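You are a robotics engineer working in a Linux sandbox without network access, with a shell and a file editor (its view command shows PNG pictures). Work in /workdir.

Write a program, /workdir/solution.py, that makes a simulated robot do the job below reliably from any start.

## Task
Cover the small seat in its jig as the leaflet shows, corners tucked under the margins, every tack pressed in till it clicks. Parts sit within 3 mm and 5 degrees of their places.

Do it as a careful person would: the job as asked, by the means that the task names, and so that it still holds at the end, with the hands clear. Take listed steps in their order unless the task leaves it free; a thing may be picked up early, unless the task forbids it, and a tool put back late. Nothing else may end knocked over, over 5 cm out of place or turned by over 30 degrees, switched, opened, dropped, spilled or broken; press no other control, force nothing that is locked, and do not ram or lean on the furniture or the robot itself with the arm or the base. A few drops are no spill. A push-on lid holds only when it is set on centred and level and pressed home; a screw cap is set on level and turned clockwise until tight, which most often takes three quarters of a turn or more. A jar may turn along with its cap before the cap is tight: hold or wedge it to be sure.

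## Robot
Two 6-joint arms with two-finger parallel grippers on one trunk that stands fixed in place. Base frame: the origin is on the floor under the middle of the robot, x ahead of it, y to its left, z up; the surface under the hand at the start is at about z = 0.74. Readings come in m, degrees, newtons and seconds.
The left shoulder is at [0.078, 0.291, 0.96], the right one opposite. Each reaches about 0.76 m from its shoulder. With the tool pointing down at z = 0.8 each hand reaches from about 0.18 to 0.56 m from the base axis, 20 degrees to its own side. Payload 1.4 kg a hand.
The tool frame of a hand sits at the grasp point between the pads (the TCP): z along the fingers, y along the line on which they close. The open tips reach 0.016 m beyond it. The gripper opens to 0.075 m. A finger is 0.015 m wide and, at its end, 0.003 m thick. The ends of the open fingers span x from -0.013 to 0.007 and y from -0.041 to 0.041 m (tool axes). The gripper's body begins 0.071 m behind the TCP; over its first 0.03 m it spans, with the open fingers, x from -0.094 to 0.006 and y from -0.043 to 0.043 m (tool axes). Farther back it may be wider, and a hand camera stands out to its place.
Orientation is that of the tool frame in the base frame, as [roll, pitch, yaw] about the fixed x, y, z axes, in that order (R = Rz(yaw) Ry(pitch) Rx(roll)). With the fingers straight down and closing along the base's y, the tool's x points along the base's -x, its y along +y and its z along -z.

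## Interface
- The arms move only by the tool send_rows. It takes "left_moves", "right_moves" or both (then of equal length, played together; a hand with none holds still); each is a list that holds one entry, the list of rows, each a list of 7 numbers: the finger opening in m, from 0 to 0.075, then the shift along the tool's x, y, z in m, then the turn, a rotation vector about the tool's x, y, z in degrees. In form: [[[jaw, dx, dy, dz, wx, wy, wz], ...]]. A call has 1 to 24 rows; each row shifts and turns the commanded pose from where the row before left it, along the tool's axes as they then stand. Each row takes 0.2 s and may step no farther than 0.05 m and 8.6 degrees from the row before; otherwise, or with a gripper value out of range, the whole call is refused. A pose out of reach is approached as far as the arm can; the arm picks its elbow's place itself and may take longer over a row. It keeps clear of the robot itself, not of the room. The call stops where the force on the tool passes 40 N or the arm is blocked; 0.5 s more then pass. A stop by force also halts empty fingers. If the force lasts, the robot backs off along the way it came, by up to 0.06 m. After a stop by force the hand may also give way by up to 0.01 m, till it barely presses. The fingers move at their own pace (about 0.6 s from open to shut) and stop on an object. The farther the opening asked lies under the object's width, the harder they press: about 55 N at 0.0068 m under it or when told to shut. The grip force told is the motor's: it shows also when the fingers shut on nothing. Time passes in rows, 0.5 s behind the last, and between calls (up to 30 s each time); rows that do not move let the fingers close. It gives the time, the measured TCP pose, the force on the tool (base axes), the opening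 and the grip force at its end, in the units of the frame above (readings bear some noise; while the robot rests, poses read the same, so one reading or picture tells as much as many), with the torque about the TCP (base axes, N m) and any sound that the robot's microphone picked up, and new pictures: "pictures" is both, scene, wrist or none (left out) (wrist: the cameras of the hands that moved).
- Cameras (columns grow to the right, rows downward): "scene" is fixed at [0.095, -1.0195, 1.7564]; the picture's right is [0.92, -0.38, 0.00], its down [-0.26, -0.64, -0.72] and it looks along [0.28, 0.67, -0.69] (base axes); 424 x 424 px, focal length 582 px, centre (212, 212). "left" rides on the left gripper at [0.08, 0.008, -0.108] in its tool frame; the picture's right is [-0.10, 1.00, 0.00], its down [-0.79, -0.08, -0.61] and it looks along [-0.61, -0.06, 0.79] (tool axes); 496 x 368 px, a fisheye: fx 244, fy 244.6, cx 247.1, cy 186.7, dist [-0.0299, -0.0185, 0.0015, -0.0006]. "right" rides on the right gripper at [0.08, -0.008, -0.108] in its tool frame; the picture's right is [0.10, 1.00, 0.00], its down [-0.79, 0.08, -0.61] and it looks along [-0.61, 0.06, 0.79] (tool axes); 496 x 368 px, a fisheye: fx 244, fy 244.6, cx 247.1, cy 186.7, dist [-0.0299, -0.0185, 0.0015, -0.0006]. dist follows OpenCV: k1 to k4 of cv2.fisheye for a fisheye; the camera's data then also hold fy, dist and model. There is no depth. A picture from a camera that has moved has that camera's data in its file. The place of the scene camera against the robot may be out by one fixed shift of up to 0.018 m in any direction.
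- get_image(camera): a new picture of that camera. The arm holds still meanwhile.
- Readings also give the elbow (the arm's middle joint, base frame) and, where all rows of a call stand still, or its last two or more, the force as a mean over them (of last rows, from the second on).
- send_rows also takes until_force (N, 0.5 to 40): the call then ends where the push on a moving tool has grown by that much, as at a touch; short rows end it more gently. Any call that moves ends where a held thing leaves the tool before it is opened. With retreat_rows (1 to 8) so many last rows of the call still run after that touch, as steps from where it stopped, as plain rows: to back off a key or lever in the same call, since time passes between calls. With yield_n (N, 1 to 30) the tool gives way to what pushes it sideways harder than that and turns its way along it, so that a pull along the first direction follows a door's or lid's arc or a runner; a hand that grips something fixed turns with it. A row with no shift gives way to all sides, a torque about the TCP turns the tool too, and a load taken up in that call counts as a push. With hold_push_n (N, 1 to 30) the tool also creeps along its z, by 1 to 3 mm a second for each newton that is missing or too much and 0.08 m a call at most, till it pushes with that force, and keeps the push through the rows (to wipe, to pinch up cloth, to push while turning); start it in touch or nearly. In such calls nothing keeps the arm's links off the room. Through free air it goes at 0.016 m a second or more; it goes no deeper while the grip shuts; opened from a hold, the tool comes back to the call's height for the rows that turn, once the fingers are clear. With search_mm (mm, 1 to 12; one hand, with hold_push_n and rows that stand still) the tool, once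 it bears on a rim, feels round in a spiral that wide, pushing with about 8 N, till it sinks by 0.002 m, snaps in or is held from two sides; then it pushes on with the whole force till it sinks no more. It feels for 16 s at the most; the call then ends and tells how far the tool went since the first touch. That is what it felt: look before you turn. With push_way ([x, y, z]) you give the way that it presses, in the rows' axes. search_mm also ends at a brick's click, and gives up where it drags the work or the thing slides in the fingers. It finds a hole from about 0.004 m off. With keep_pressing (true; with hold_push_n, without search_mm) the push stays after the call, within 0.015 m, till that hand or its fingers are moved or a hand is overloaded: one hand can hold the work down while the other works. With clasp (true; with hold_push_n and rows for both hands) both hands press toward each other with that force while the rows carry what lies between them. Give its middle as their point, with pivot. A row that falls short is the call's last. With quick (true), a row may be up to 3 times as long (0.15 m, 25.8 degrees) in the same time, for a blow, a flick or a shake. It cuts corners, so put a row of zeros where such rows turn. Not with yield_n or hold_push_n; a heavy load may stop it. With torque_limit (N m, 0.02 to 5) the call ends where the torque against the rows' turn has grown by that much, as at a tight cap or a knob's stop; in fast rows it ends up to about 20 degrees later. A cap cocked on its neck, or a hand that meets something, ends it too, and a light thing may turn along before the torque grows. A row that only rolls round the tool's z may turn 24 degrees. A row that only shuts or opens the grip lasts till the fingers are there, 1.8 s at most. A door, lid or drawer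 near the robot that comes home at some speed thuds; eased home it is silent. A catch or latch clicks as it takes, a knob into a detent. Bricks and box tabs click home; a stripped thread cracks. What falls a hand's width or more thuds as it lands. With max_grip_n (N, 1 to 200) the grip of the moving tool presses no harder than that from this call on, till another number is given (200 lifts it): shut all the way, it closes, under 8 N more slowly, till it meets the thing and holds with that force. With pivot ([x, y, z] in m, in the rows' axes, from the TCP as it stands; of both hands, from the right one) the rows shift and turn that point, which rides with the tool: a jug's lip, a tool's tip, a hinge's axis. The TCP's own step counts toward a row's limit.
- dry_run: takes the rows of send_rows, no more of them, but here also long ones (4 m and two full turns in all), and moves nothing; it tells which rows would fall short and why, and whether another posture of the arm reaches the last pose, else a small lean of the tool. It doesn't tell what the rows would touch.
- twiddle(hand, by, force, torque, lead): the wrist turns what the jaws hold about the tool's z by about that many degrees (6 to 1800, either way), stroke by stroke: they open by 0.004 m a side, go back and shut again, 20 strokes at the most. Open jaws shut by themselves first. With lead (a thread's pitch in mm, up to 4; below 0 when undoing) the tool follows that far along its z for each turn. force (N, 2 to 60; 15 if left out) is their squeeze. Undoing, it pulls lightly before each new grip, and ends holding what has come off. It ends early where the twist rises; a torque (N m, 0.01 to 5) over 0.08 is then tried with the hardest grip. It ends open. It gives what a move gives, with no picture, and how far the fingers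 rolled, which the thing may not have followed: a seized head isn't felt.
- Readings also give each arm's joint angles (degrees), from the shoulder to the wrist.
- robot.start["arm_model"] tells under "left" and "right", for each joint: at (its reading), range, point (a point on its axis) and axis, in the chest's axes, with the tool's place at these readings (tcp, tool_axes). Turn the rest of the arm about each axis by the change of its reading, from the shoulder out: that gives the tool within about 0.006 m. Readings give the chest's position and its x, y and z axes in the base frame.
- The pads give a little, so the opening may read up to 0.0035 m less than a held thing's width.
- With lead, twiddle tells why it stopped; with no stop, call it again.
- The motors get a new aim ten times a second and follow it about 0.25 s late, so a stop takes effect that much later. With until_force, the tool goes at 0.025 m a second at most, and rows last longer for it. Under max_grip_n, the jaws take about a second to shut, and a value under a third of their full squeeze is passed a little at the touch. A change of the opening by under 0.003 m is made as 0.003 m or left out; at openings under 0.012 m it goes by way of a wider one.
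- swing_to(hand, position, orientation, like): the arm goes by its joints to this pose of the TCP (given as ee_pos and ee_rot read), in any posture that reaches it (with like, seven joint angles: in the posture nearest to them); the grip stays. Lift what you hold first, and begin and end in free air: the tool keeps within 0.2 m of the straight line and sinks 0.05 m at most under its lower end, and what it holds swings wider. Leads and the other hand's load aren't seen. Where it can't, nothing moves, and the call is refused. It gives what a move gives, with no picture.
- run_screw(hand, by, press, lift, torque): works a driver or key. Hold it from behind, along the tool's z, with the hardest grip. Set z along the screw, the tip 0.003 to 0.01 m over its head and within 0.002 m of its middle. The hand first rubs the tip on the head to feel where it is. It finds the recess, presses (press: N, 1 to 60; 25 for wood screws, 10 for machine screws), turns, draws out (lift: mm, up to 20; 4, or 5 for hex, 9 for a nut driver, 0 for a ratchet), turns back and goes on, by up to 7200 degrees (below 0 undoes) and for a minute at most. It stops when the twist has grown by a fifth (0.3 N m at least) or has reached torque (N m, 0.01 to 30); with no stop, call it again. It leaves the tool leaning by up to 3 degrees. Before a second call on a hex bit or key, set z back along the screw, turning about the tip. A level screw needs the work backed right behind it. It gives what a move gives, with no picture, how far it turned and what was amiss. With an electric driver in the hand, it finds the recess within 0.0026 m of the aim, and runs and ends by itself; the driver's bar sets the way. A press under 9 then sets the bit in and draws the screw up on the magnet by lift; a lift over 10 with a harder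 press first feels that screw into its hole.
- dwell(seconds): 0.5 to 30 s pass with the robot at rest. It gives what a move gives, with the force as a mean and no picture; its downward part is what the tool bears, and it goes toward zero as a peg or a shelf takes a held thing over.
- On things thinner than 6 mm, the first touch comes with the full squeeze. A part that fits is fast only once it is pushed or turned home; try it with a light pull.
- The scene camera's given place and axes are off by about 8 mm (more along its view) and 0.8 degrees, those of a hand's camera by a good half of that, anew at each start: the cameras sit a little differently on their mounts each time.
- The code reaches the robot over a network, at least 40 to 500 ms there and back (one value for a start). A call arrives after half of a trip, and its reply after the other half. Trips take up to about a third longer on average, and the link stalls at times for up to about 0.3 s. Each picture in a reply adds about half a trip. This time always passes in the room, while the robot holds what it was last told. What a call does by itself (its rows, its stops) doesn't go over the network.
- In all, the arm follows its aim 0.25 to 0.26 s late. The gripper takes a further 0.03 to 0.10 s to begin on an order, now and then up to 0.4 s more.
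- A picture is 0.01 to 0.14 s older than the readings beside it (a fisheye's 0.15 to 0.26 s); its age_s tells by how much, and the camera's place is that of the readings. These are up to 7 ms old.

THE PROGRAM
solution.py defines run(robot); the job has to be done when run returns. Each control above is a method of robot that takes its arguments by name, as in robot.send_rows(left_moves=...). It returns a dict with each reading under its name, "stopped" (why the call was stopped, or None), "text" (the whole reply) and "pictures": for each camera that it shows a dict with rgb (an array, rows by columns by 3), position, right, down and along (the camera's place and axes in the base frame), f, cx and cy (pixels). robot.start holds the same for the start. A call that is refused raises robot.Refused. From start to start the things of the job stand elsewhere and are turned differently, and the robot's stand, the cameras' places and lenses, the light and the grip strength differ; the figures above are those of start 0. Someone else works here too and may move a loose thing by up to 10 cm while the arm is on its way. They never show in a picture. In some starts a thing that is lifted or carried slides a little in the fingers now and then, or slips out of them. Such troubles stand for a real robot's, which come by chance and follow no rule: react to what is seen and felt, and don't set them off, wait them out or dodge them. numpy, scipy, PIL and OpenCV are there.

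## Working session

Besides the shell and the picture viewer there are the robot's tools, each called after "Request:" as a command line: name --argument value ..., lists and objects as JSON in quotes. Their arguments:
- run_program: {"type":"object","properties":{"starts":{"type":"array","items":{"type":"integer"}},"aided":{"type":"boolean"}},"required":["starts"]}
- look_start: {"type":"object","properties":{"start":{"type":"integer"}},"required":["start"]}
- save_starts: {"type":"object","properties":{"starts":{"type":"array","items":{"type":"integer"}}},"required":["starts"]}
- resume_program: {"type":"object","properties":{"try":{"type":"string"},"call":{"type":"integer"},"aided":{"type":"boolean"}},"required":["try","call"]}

Start 0 reads:
time_s: 0.0
left_ee_pos: [0.2988, 0.1495, 0.973]
left_ee_rot: [-179.7, 0.0, 180.0]
left_contact_force: [0.1, -0.6, -0.5]
left_ft_torque: [0.03, 0.01, 0.0]
left_width: 0.0751
left_grip_force: 0.1
left_joint angles: [27.9, 10.5, 0.0, 94.8, 74.7, 89.8, 27.9]
left_elbow: [0.12, 0.2681, 1.2201]
right_ee_pos: [0.3124, -0.116, 0.9725]
right_ee_rot: [179.8, 0.0, 179.8]
right_contact_force: [0.8, 0.2, 0.4]
right_ft_torque: [-0.01, 0.01, 0.01]
right_width: 0.0751
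right_grip_force: 0.0
right_joint angles: [31.7, 16.8, 0.0, 87.0, 76.1, 89.8, 31.9]
right_elbow: [0.1421, -0.2492, 1.2129]
chest position: [-0.0002, 0.0, 0.96]
chest axes: [[1.0, -0.0002, 0.0], [0.0002, 1.0, 0.0], [0.0, 0.0, 1.0]]
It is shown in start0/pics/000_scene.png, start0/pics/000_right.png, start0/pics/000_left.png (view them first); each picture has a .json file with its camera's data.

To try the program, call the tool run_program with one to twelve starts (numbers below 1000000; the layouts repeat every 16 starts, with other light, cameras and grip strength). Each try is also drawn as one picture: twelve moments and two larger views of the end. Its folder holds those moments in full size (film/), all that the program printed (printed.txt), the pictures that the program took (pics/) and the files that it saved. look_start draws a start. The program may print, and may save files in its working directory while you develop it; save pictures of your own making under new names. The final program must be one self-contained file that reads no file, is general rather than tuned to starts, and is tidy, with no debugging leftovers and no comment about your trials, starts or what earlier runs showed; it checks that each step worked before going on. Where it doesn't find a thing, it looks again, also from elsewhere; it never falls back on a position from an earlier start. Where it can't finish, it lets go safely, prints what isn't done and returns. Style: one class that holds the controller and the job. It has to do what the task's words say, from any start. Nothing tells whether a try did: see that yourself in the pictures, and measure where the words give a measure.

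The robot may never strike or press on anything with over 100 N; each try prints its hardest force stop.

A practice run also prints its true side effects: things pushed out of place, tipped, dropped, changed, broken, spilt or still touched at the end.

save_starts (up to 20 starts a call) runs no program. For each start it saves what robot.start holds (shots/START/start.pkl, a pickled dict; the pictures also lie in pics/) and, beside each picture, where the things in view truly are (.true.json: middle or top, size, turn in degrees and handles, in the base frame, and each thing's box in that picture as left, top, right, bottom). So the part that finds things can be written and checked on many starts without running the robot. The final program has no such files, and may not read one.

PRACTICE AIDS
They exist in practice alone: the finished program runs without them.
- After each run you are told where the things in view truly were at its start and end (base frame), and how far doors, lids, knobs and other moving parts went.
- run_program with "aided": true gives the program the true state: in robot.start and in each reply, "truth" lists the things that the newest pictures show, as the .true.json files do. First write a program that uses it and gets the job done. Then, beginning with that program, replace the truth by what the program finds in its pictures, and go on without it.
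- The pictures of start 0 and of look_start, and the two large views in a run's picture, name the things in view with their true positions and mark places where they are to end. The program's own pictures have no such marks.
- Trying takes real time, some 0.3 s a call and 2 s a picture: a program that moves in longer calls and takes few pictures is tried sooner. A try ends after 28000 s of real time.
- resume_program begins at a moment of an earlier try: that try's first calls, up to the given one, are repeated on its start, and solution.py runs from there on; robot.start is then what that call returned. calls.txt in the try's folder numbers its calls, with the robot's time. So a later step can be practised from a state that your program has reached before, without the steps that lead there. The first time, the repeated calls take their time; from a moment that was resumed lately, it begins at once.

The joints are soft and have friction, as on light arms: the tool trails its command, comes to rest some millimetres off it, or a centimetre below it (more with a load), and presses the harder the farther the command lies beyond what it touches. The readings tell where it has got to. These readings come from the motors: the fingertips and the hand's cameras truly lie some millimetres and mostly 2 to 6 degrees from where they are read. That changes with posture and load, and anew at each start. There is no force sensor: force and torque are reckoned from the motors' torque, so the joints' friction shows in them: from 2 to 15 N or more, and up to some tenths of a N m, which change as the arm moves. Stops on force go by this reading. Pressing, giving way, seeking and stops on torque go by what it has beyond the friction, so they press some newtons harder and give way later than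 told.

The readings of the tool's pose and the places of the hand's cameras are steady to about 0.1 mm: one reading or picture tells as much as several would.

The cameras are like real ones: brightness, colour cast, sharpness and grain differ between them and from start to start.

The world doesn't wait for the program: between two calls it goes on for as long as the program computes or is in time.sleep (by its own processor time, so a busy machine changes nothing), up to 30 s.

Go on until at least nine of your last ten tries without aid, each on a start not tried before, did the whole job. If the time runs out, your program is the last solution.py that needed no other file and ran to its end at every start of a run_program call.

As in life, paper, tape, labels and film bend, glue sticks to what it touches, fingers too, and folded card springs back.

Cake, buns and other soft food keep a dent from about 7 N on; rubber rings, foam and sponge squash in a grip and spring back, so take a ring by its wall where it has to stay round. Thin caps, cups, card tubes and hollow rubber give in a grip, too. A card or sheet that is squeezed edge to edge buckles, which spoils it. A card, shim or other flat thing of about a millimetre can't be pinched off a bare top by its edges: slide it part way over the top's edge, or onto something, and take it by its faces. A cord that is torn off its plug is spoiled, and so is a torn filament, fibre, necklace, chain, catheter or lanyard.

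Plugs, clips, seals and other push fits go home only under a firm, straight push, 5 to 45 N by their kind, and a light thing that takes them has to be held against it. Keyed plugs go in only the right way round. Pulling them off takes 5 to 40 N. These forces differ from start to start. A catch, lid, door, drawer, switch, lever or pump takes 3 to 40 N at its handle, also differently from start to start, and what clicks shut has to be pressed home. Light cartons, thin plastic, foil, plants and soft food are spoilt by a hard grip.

```bash
cd /workdir; ls -laR . | head -50; cat start0/pics/*.json
```

```text
.:
total 16
drwxr-xr-x  4 agent agent 4096 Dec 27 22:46 .
drwxr-xr-x 22 root  root  4096 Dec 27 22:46 ..
drwxr-xr-x  2 agent agent 4096 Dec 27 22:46 pics
drwxr-xr-x  3 agent agent 4096 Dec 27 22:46 start0

./pics:
total 8
drwxr-xr-x 2 agent agent 4096 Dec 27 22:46 .
drwxr-xr-x 4 agent agent 4096 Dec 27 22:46 ..

./start0:
total 12
drwxr-xr-x 3 agent agent 4096 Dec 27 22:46 .
drwxr-xr-x 4 agent agent 4096 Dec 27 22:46 ..
drwxr-xr-x 2 agent agent 4096 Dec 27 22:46 pics

./start0/pics:
total 816
drwxr-xr-x 2 agent agent   4096 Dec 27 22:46 .
drwxr-xr-x 3 agent agent   4096 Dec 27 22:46 ..
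-rw-r--r-- 1 agent agent    275 Jan  1  1970 000_left.json
-rw-r--r-- 1 agent agent 292327 Jan  1  1970 000_left.png
-rw-r--r-- 1 agent agent    275 Jan  1  1970 000_right.json
-rw-r--r-- 1 agent agent 242034 Jan  1  1970 000_right.png
-rw-r--r-- 1 agent agent    197 Jan  1  1970 000_scene.json
-rw-r--r-- 1 agent agent 272020 Jan  1  1970 000_scene.png
{"position": [0.218, 0.1579, 1.0818], "right": [0.0968, 0.9953, -0.0035], "down": [0.7879, -0.0745, 0.6113], "along": [0.6082, -0.062, -0.7913], "f": 244.0, "cx": 247.1, "cy": 186.7, "fy": 244.6, "dist": [-0.0299, -0.0185, 0.0015, -0.0006], "model": "fisheye", "age_s": 0.18}{"position": [0.2328, -0.1238, 1.0808], "right": [-0.0945, 0.9955, 0.0045], "down": [0.7876, 0.072, 0.6119], "along": [0.6089, 0.0613, -0.7908], "f": 244.0, "cx": 247.1, "cy": 186.7, "fy": 244.6, "dist": [-0.0299, -0.0185, 0.0015, -0.0006], "model": "fisheye", "age_s": 0.22}{"position": [0.095, -1.0195, 1.7564], "right": [0.9239, -0.3826, 0.0], "down": [-0.2645, -0.6388, -0.7225], "along": [0.2764, 0.6675, -0.6914], "f": 582.5, "cx": 212.0, "cy": 212.0, "age_s": 0.05}
```

View /workdir/start0/pics/000_scene.png

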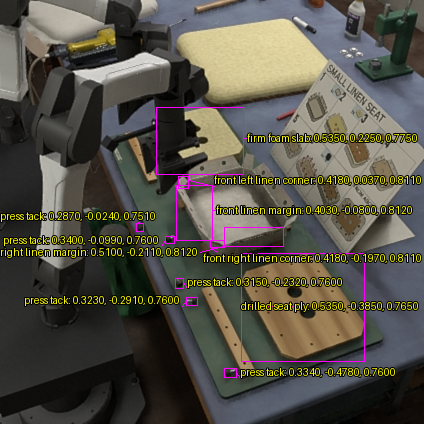

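View /workdir/start0/pics/000_right.png

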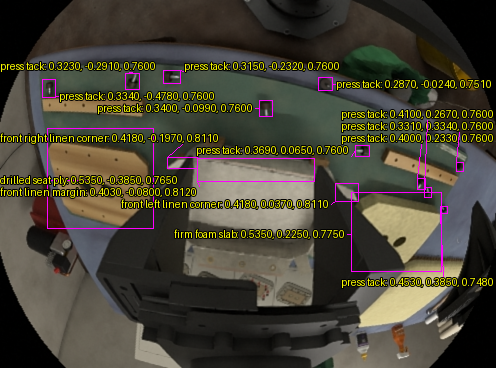

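View /workdir/start0/pics/000_left.png

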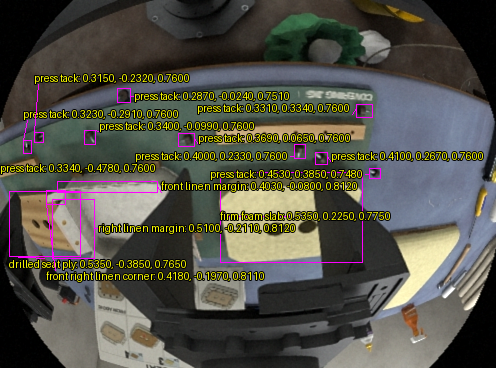

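Request:
save_starts --starts '[0,1,2,3,4,5,6,7,8,9,10,11,12,13,14,15]'

```text
shots/0: start.pkl, pics/000_scene.true.json, pics/000_right.true.json, pics/000_left.true.json
shots/1: start.pkl, pics/000_scene.true.json, pics/000_right.true.json, pics/000_left.true.json
shots/2: start.pkl, pics/000_scene.true.json, pics/000_right.true.json, pics/000_left.true.json
shots/3: start.pkl, pics/000_scene.true.json, pics/000_right.true.json, pics/000_left.true.json
shots/4: start.pkl, pics/000_scene.true.json, pics/000_right.true.json, pics/000_left.true.json
shots/5: start.pkl, pics/000_scene.true.json, pics/000_right.true.json, pics/000_left.true.json
shots/6: start.pkl, pics/000_scene.true.json, pics/000_right.true.json, pics/000_left.true.json
shots/7: start.pkl, pics/000_scene.true.json, pics/000_right.true.json, pics/000_left.true.json
shots/8: start.pkl, pics/000_scene.true.json, pics/000_right.true.json, pics/000_left.true.json
shots/9: start.pkl, pics/000_scene.true.json, pics/000_right.true.json, pics/000_left.true.json
shots/10: start.pkl, pics/000_scene.true.json, pics/000_right.true.json, pics/000_left.true.json
shots/11: start.pkl, pics/000_scene.true.json, pics/000_right.true.json, pics/000_left.true.json
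shots/12: start.pkl, pics/000_scene.true.json, pics/000_right.true.json, pics/000_left.true.json
shots/13: start.pkl, pics/000_scene.true.json, pics/000_right.true.json, pics/000_left.true.json
shots/14: start.pkl, pics/000_scene.true.json, pics/000_right.true.json, pics/000_left.true.json
shots/15: start.pkl, pics/000_scene.true.json, pics/000_right.true.json, pics/000_left.true.json
```

Request:
look_start --start 1

```text
time_s: 0.0
left_ee_pos: [0.2919, 0.1615, 1.0113]
left_ee_rot: [-179.7, -0.2, -179.9]
left_contact_force: [0.3, -0.6, -0.2]
left_ft_torque: [-0.04, -0.01, 0.02]
left_width: 0.0749
left_grip_force: 0.0
left_joint angles: [26.4, 8.4, 0.0, 88.5, 83.2, 89.7, 26.5]
left_elbow: [0.1119, 0.2739, 1.221]
right_ee_pos: [0.2856, -0.4322, 0.9706]
right_ee_rot: [-179.2, -0.1, 179.9]
right_contact_force: [-0.8, -0.2, -0.2]
right_ft_torque: [0.0, -0.02, -0.01]
right_width: 0.0749
right_grip_force: 0.1
right_joint angles: [-25.7, 5.9, 0.0, 100.5, 73.3, 90.7, -25.6]
right_elbow: [0.1028, -0.3201, 1.2229]
chest position: [0.0001, -0.0, 0.9599]
chest axes: [[1.0, 0.0, 0.0], [0.0, 1.0, 0.0], [0.0, 0.0, 1.0]]
pictures: runs/002_start1/pics/000_scene.png, runs/002_start1/pics/000_right.png, runs/002_start1/pics/000_left.png
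```

```bash
cd /workdir; ls -R shots/0; for f in shots/0/pics/*.true.json; do echo $f; python3 -c "
import json,sys
d=json.load(open('$f'))
print(type(d))
for t in (d if isinstance(d,list) else d.items()): print(t)
"; done; python3 -c "
import pickle
d=pickle.load(open('shots/0/start.pkl','rb'))
for k,v in d.items():
    if k=='pictures':
        for c,p in v.items(): print(c,{a:(b.shape if a=='rgb' else b) for a,b in p.items()})
    else: print(k,v)
"; nproc; free -g; python3 -c "import cv2,scipy,numpy;print(cv2.__version__,scipy.__version__,numpy.__version__)"; pip list 2>/dev/null
```

```text
shots/0:
pics
start.pkl

shots/0/pics:
000_left.json
000_left.png
000_left.true.json
000_right.json
000_right.png
000_right.true.json
000_scene.json
000_scene.png
000_scene.true.json
shots/0/pics/000_left.true.json
<class 'dict'>
('time_s', 0.0)
('things', [{'name': 'firm foam slab', 'centre': [0.535, 0.225, 0.775], 'size': [0.237, 0.187, 0.03], 'yaw': -90.0, 'tilt': 0, 'foot_top_z': [0.76, 0.79], 'box': [220, 172, 362, 262]}, {'name': 'drilled seat ply', 'centre': [0.535, -0.385, 0.765], 'size': [0.238, 0.188, 0.009], 'yaw': -90.0, 'tilt': 0, 'foot_top_z': [0.76, 0.769], 'box': [9, 191, 80, 256]}, {'name': 'press tack', 'centre': [0.369, 0.065, 0.76], 'size': [0.016, 0.016, 0.022], 'yaw': 102.0, 'tilt': 91, 'foot_top_z': [0.752, 0.768], 'box': [178, 133, 194, 146]}, {'name': 'press tack', 'centre': [0.4, 0.233, 0.76], 'size': [0.016, 0.016, 0.022], 'yaw': 176.0, 'tilt': 91, 'foot_top_z': [0.752, 0.768], 'box': [294, 144, 305, 158]}, {'name': 'press tack', 'centre': [0.331, 0.334, 0.76], 'size': [0.016, 0.016, 0.022], 'yaw': -90.0, 'tilt': 91, 'foot_top_z': [0.752, 0.768], 'box': [356, 104, 372, 117]}, {'name': 'press tack', 'centre': [0.453, 0.385, 0.748], 'size': [0.016, 0.016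, 0.022], 'yaw': 67.0, 'tilt': 91, 'foot_top_z': [0.74, 0.756], 'box': [369, 168, 380, 178]}, {'name': 'press tack', 'centre': [0.41, 0.267, 0.76], 'size': [0.016, 0.016, 0.022], 'yaw': 49.0, 'tilt': 91, 'foot_top_z': [0.752, 0.768], 'box': [315, 152, 327, 164]}, {'name': 'press tack', 'centre': [0.34, -0.099, 0.76], 'size': [0.016, 0.016, 0.022], 'yaw': -162.0, 'tilt': 91, 'foot_top_z': [0.752, 0.768], 'box': [84, 130, 95, 144]}, {'name': 'press tack', 'centre': [0.287, -0.024, 0.751], 'size': [0.016, 0.016, 0.022], 'yaw': 170.0, 'tilt': 180, 'foot_top_z': [0.74, 0.762], 'box': [117, 88, 130, 102]}, {'name': 'press tack', 'centre': [0.334, -0.478, 0.76], 'size': [0.016, 0.016, 0.022], 'yaw': 177.0, 'tilt': 91, 'foot_top_z': [0.752, 0.768], 'box': [-7, 157, -1, 166]}, {'name': 'press tack', 'centre': [0.323, -0.291, 0.76], 'size': [0.016, 0.016, 0.022], 'yaw': -22.0, 'tilt': 91, 'foot_top_z': [0.752, 0.768], 'box': [23, 140, 31, 153]}, {'name': 'press tack', 'centre': [0.315, -0.232, 0.76], 'size': [0.016, 0.016, 0.022], 'yaw': -87.0, 'tilt': 91, 'foot_top_z': [0.752, 0.768], 'box': [34, 132, 43, 142]}, {'name': 'front linen margin', 'centre': [0.403, -0.08, 0.812], 'moves': 'turns', 'axis': [0.0, 1.0, 0.0], 'pivot': [0.413, -0.08, 0.798], 'now': -35.1, 'shut_open': [-60.0, 93.0], 'box': [57, 181, 157, 192]}, {'name': 'front right linen corner', 'centre': [0.418, -0.197, 0.811], 'moves': 'turns', 'axis': [-0.71, 0.71, 0.0], 'pivot': [0.425, -0.19, 0.796], 'now': -35.1, 'shut_open': [-60.0, 93.0], 'box': [46, 190, 65, 204]}, {'name': 'front left linen corner', 'centre': [0.418, 0.037, 0.811], 'moves': 'turns', 'axis': [0.71, 0.71, 0.0], 'pivot': [0.425, 0.03, 0.796], 'now': -35.1, 'shut_open': [-60.0, 93.0]}, {'name': 'right linen margin', 'centre': [0.51, -0.211, 0.812],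 'moves': 'turns', 'axis': [-1.0, 0.0, 0.0], 'pivot': [0.51, -0.202, 0.798], 'now': -35.1, 'shut_open': [-60.0, 93.0], 'box': [52, 199, 94, 258]}])
shots/0/pics/000_right.true.json
<class 'dict'>
('time_s', 0.0)
('things', [{'name': 'firm foam slab', 'centre': [0.535, 0.225, 0.775], 'size': [0.237, 0.187, 0.03], 'yaw': -90.0, 'tilt': 0, 'foot_top_z': [0.76, 0.79], 'box': [351, 192, 441, 271]}, {'name': 'drilled seat ply', 'centre': [0.535, -0.385, 0.765], 'size': [0.238, 0.188, 0.009], 'yaw': -90.0, 'tilt': 0, 'foot_top_z': [0.76, 0.769], 'box': [47, 128, 153, 228]}, {'name': 'press tack', 'centre': [0.369, 0.065, 0.76], 'size': [0.016, 0.016, 0.022], 'yaw': 102.0, 'tilt': 91, 'foot_top_z': [0.752, 0.768], 'box': [355, 145, 369, 156]}, {'name': 'press tack', 'centre': [0.4, 0.233, 0.76], 'size': [0.016, 0.016, 0.022], 'yaw': 176.0, 'tilt': 91, 'foot_top_z': [0.752, 0.768], 'box': [417, 178, 425, 189]}, {'name': 'press tack', 'centre': [0.331, 0.334, 0.76], 'size': [0.016, 0.016, 0.022], 'yaw': -90.0, 'tilt': 91, 'foot_top_z': [0.752, 0.768], 'box': [456, 162, 463, 171]}, {'name': 'press tack', 'centre': [0.453, 0.385, 0.748], 'size': [0.016, 0.016, 0.022], 'yaw': 67.0, 'tilt': 91, 'foot_top_z': [0.74, 0.756], 'box': [440, 206, 447, 213]}, {'name': 'press tack', 'centre': [0.41, 0.267, 0.76], 'size': [0.016, 0.016, 0.022], 'yaw': 49.0, 'tilt': 91, 'foot_top_z': [0.752, 0.768], 'box': [424, 187, 431, 197]}, {'name': 'press tack', 'centre': [0.34, -0.099, 0.76], 'size': [0.016, 0.016, 0.022], 'yaw': -162.0, 'tilt': 91, 'foot_top_z': [0.752, 0.768], 'box': [259, 100, 272, 116]}, {'name': 'press tack', 'centre': [0.287, -0.024, 0.751], 'size': [0.016, 0.016, 0.022], 'yaw': 170.0, 'tilt': 180, 'foot_top_z': [0.74, 0.762], 'box': [318, 77, 332, 90]}, {'name': 'press tack', 'centre':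 [0.334, -0.478, 0.76], 'size': [0.016, 0.016, 0.022], 'yaw': 177.0, 'tilt': 91, 'foot_top_z': [0.752, 0.768], 'box': [42, 79, 55, 97]}, {'name': 'press tack', 'centre': [0.323, -0.291, 0.76], 'size': [0.016, 0.016, 0.022], 'yaw': -22.0, 'tilt': 91, 'foot_top_z': [0.752, 0.768], 'box': [125, 73, 139, 89]}, {'name': 'press tack', 'centre': [0.315, -0.232, 0.76], 'size': [0.016, 0.016, 0.022], 'yaw': -87.0, 'tilt': 91, 'foot_top_z': [0.752, 0.768], 'box': [163, 70, 180, 83]}, {'name': 'front linen margin', 'centre': [0.403, -0.08, 0.812], 'moves': 'turns', 'axis': [0.0, 1.0, 0.0], 'pivot': [0.413, -0.08, 0.798], 'now': -35.1, 'shut_open': [-60.0, 93.0], 'box': [197, 158, 314, 181]}, {'name': 'front right linen corner', 'centre': [0.418, -0.197, 0.811], 'moves': 'turns', 'axis': [-0.71, 0.71, 0.0], 'pivot': [0.425, -0.19, 0.796], 'now': -35.1, 'shut_open': [-60.0, 93.0], 'box': [167, 157, 197, 168]}, {'name': 'front left linen corner', 'centre': [0.418, 0.037, 0.811], 'moves': 'turns', 'axis': [0.71, 0.71, 0.0], 'pivot': [0.425, 0.03, 0.796], 'now': -35.1, 'shut_open': [-60.0, 93.0], 'box': [335, 183, 358, 201]}, {'name': 'right linen margin', 'centre': [0.51, -0.211, 0.812], 'moves': 'turns', 'axis': [-1.0, 0.0, 0.0], 'pivot': [0.51, -0.202, 0.798], 'now': -35.1, 'shut_open': [-60.0, 93.0]}])
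shots/0/pics/000_scene.true.json
<class 'dict'>
('time_s', 0.0)
('things', [{'name': 'firm foam slab', 'centre': [0.535, 0.225, 0.775], 'size': [0.237, 0.187, 0.03], 'yaw': -90.0, 'tilt': 0, 'foot_top_z': [0.76, 0.79], 'box': [156, 107, 243, 174]}, {'name': 'drilled seat ply', 'centre': [0.535, -0.385, 0.765], 'size': [0.238, 0.188, 0.009], 'yaw': -90.0, 'tilt': 0, 'foot_top_z': [0.76, 0.769], 'box': [241, 253, 364, 361]}, {'name': 'press tack', 'centre': [0.369, 0.065, 0.76], 'size': [0.016, 0.016, 0.022], 'yaw': 102.0, 'tilt': 91, 'foot_top_z': [0.752, 0.768]}, {'name': 'press tack', 'centre': [0.4, 0.233, 0.76], 'size': [0.016, 0.016, 0.022], 'yaw': 176.0, 'tilt': 91, 'foot_top_z': [0.752, 0.768]}, {'name': 'press tack', 'centre': [0.331, 0.334, 0.76], 'size': [0.016, 0.016, 0.022], 'yaw': -90.0, 'tilt': 91, 'foot_top_z': [0.752, 0.768]}, {'name': 'press tack', 'centre': [0.453, 0.385, 0.748], 'size': [0.016, 0.016, 0.022], 'yaw': 67.0, 'tilt': 91, 'foot_top_z': [0.74, 0.756]}, {'name': 'press tack', 'centre': [0.41, 0.267, 0.76], 'size': [0.016, 0.016, 0.022], 'yaw': 49.0, 'tilt': 91, 'foot_top_z': [0.752, 0.768]}, {'name': 'press tack', 'centre': [0.34, -0.099, 0.76], 'size': [0.016, 0.016, 0.022], 'yaw': -162.0, 'tilt': 91, 'foot_top_z': [0.752, 0.768], 'box': [165, 236, 174, 243]}, {'name': 'press tack', 'centre': [0.287, -0.024, 0.751], 'size': [0.016, 0.016, 0.022], 'yaw': 170.0, 'tilt': 180, 'foot_top_z': [0.74, 0.762], 'box': [136, 223, 143, 231]}, {'name': 'press tack', 'centre': [0.334, -0.478, 0.76], 'size': [0.016, 0.016, 0.022], 'yaw': 177.0, 'tilt': 91, 'foot_top_z': [0.752, 0.768], 'box': [224, 368, 236, 377]}, {'name': 'press tack', 'centre': [0.323, -0.291, 0.76], 'size': [0.016, 0.016, 0.022], 'yaw': -22.0, 'tilt': 91, 'foot_top_z': [0.752, 0.768], 'box':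 [186, 297, 197, 305]}, {'name': 'press tack', 'centre': [0.315, -0.232, 0.76], 'size': [0.016, 0.016, 0.022], 'yaw': -87.0, 'tilt': 91, 'foot_top_z': [0.752, 0.768], 'box': [175, 278, 183, 288]}, {'name': 'front linen margin', 'centre': [0.403, -0.08, 0.812], 'moves': 'turns', 'axis': [0.0, 1.0, 0.0], 'pivot': [0.413, -0.08, 0.798], 'now': -35.1, 'shut_open': [-60.0, 93.0], 'box': [176, 185, 212, 240]}, {'name': 'front right linen corner', 'centre': [0.418, -0.197, 0.811], 'moves': 'turns', 'axis': [-0.71, 0.71, 0.0], 'pivot': [0.425, -0.19, 0.796], 'now': -35.1, 'shut_open': [-60.0, 93.0], 'box': [210, 240, 224, 247]}, {'name': 'front left linen corner', 'centre': [0.418, 0.037, 0.811], 'moves': 'turns', 'axis': [0.71, 0.71, 0.0], 'pivot': [0.425, 0.03, 0.796], 'now': -35.1, 'shut_open': [-60.0, 93.0], 'box': [178, 176, 188, 188]}, {'name': 'right linen margin', 'centre': [0.51, -0.211, 0.812], 'moves': 'turns', 'axis': [-1.0, 0.0, 0.0], 'pivot': [0.51, -0.202, 0.798], 'now': -35.1, 'shut_open': [-60.0, 93.0], 'box': [224, 227, 283, 246]}])
stopped None
text time_s: 0.0
left_ee_pos: [0.2988, 0.1495, 0.973]
left_ee_rot: [-179.7, 0.0, 180.0]
left_contact_force: [0.1, -0.6, -0.5]
left_ft_torque: [0.03, 0.01, 0.0]
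left_width: 0.0751
left_grip_force: 0.1
left_joint angles: [27.9, 10.5, 0.0, 94.8, 74.7, 89.8, 27.9]
left_elbow: [0.12, 0.2681, 1.2201]
right_ee_pos: [0.3124, -0.116, 0.9725]
right_ee_rot: [179.8, 0.0, 179.8]
right_contact_force: [0.8, 0.2, 0.4]
right_ft_torque: [-0.01, 0.01, 0.01]
right_width: 0.0751
right_grip_force: 0.0
right_joint angles: [31.7, 16.8, 0.0, 87.0, 76.1, 89.8, 31.9]
right_elbow: [0.1421, -0.2492, 1.2129]
chest position: [-0.0002, 0.0, 0.96]
chest axes: [[1.0, -0.0002, 0.0], [0.0002, 1.0, 0.0], [0.0, 0.0, 1.0]]
time_s 0.0
left_ee_pos [0.2988, 0.1495, 0.973]
left_ee_rot [-179.7, 0.0, 180.0]
left_contact_force [0.1, -0.6, -0.5]
left_ft_torque [0.03, 0.01, 0.0]
left_width 0.0751
left_grip_force 0.1
left_joint angles [27.9, 10.5, 0.0, 94.8, 74.7, 89.8, 27.9]
left_elbow [0.12, 0.2681, 1.2201]
right_ee_pos [0.3124, -0.116, 0.9725]
right_ee_rot [179.8, 0.0, 179.8]
right_contact_force [0.8, 0.2, 0.4]
right_ft_torque [-0.01, 0.01, 0.01]
right_width 0.0751
right_grip_force 0.0
right_joint angles [31.7, 16.8, 0.0, 87.0, 76.1, 89.8, 31.9]
right_elbow [0.1421, -0.2492, 1.2129]
chest position [-0.0002, 0.0, 0.96]
chest axes [[1.0, -0.0002, 0.0], [0.0002, 1.0, 0.0], [0.0, 0.0, 1.0]]
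scene {'position': array([ 0.095 , -1.0195,  1.7564]), 'right': array([ 0.9239, -0.3826,  0.    ]), 'down': array([-0.2645, -0.6388, -0.7225]), 'along': array([ 0.2764,  0.6675, -0.6914]), 'f': 582.5, 'cx': 212.0, 'cy': 212.0, 'age_s': 0.05, 'rgb': (424, 424, 3)}
right {'position': array([ 0.2328, -0.1238,  1.0808]), 'right': array([-0.0945,  0.9955,  0.0045]), 'down': array([0.7876, 0.072 , 0.6119]), 'along': array([ 0.6089,  0.0613, -0.7908]), 'f': 244.0, 'cx': 247.1, 'cy': 186.7, 'fy': 244.6, 'dist': array([-0.0299, -0.0185,  0.0015, -0.0006]), 'model': 'fisheye', 'age_s': 0.22, 'rgb': (368, 496, 3)}
left {'position': array([0.218 , 0.1579, 1.0818]), 'right': array([ 0.0968,  0.9953, -0.0035]), 'down': array([ 0.7879, -0.0745,  0.6113]), 'along': array([ 0.6082, -0.062 , -0.7913]), 'f': 244.0, 'cx': 247.1, 'cy': 186.7, 'fy': 244.6, 'dist': array([-0.0299, -0.0185,  0.0015, -0.0006]), 'model': 'fisheye', 'age_s': 0.18, 'rgb': (368, 496, 3)}
arm_model {'left': {'at': [27.88, 10.46, 0.01, 94.8, 74.66, 89.76, 27.93], 'range': [[-148.0, 173.0], [-88.0, 118.0], [0.0, 0.0], [2.0, 175.0], [-88.0, 88.0], [2.0, 178.0], [-118.0, 118.0]], 'point': [[0.06, 0.3, -0.0409], [0.0777, 0.2906, 0.0], [0.0777, 0.2906, 0.0], [0.12, 0.2682, 0.2596], [0.3429, 0.1503, 0.253], [0.3779, 0.1318, 0.1791], [0.343, 0.1501, 0.1437]], 'axis': [[0.0, 0.0, -1.0], [0.4676, 0.884, 0.0], [0.0, 0.0, 0.0], [0.4676, 0.884, 0.0], [0.4676, 0.884, 0.0], [0.884, -0.4676, 0.0015], [0.0007, 0.0044, 1.0]], 'slides': [False, False, False, False, False, False, False], 'tcp': [0.2989, 0.1495, 0.0128], 'tool_axes': [[-1.0, -0.001, 0.0007], [-0.001, 1.0, -0.0044], [-0.0007, -0.0044, -1.0]]}, 'right': {'at': [31.74, 16.81, 0.0, 86.97, 76.13, 89.82, 31.9], 'range': [[-148.0, 173.0], [-88.0, 118.0], [0.0, 0.0], [2.0, 175.0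], [-88.0, 88.0], [2.0, 178.0], [-118.0, 118.0]], 'point': [[0.06, -0.3, -0.0409], [0.077, -0.2895, 0.0], [0.077, -0.2895, 0.0], [0.1419, -0.2493, 0.2527], [0.3564, -0.1166, 0.2527], [0.3901, -0.0958, 0.1787], [0.3565, -0.1164, 0.1434]], 'axis': [[0.0, 0.0, 1.0], [-0.5261, 0.8504, 0.0], [0.0, 0.0, 0.0], [-0.5261, 0.8504, 0.0], [-0.5261, 0.8504, 0.0], [-0.8504, -0.5261, -0.0016], [-0.0003, 0.0035, -1.0]], 'slides': [False, False, False, False, False, False, False], 'tcp': [0.3125, -0.1158, 0.0124], 'tool_axes': [[-1.0, 0.0028, 0.0003], [0.0028, 1.0, 0.0035], [-0.0003, 0.0035, -1.0]]}}
2
               total        used        free      shared  buff/cache   available
Mem:               3           0           3           0           0           3
Swap:              0           0           0
4.12.0 1.16.1 2.3.5
```

```bash
cd /workdir; mkdir -p v; python3 -c "
from PIL import Image
for c in ['scene','left','right']:
    im=Image.open(f'shots/0/pics/000_{c}.png'); im.resize((im.width*3,im.height*3),Image.LANCZOS).save(f'v/s0_{c}.png')
"
```

```text
(no output)
```

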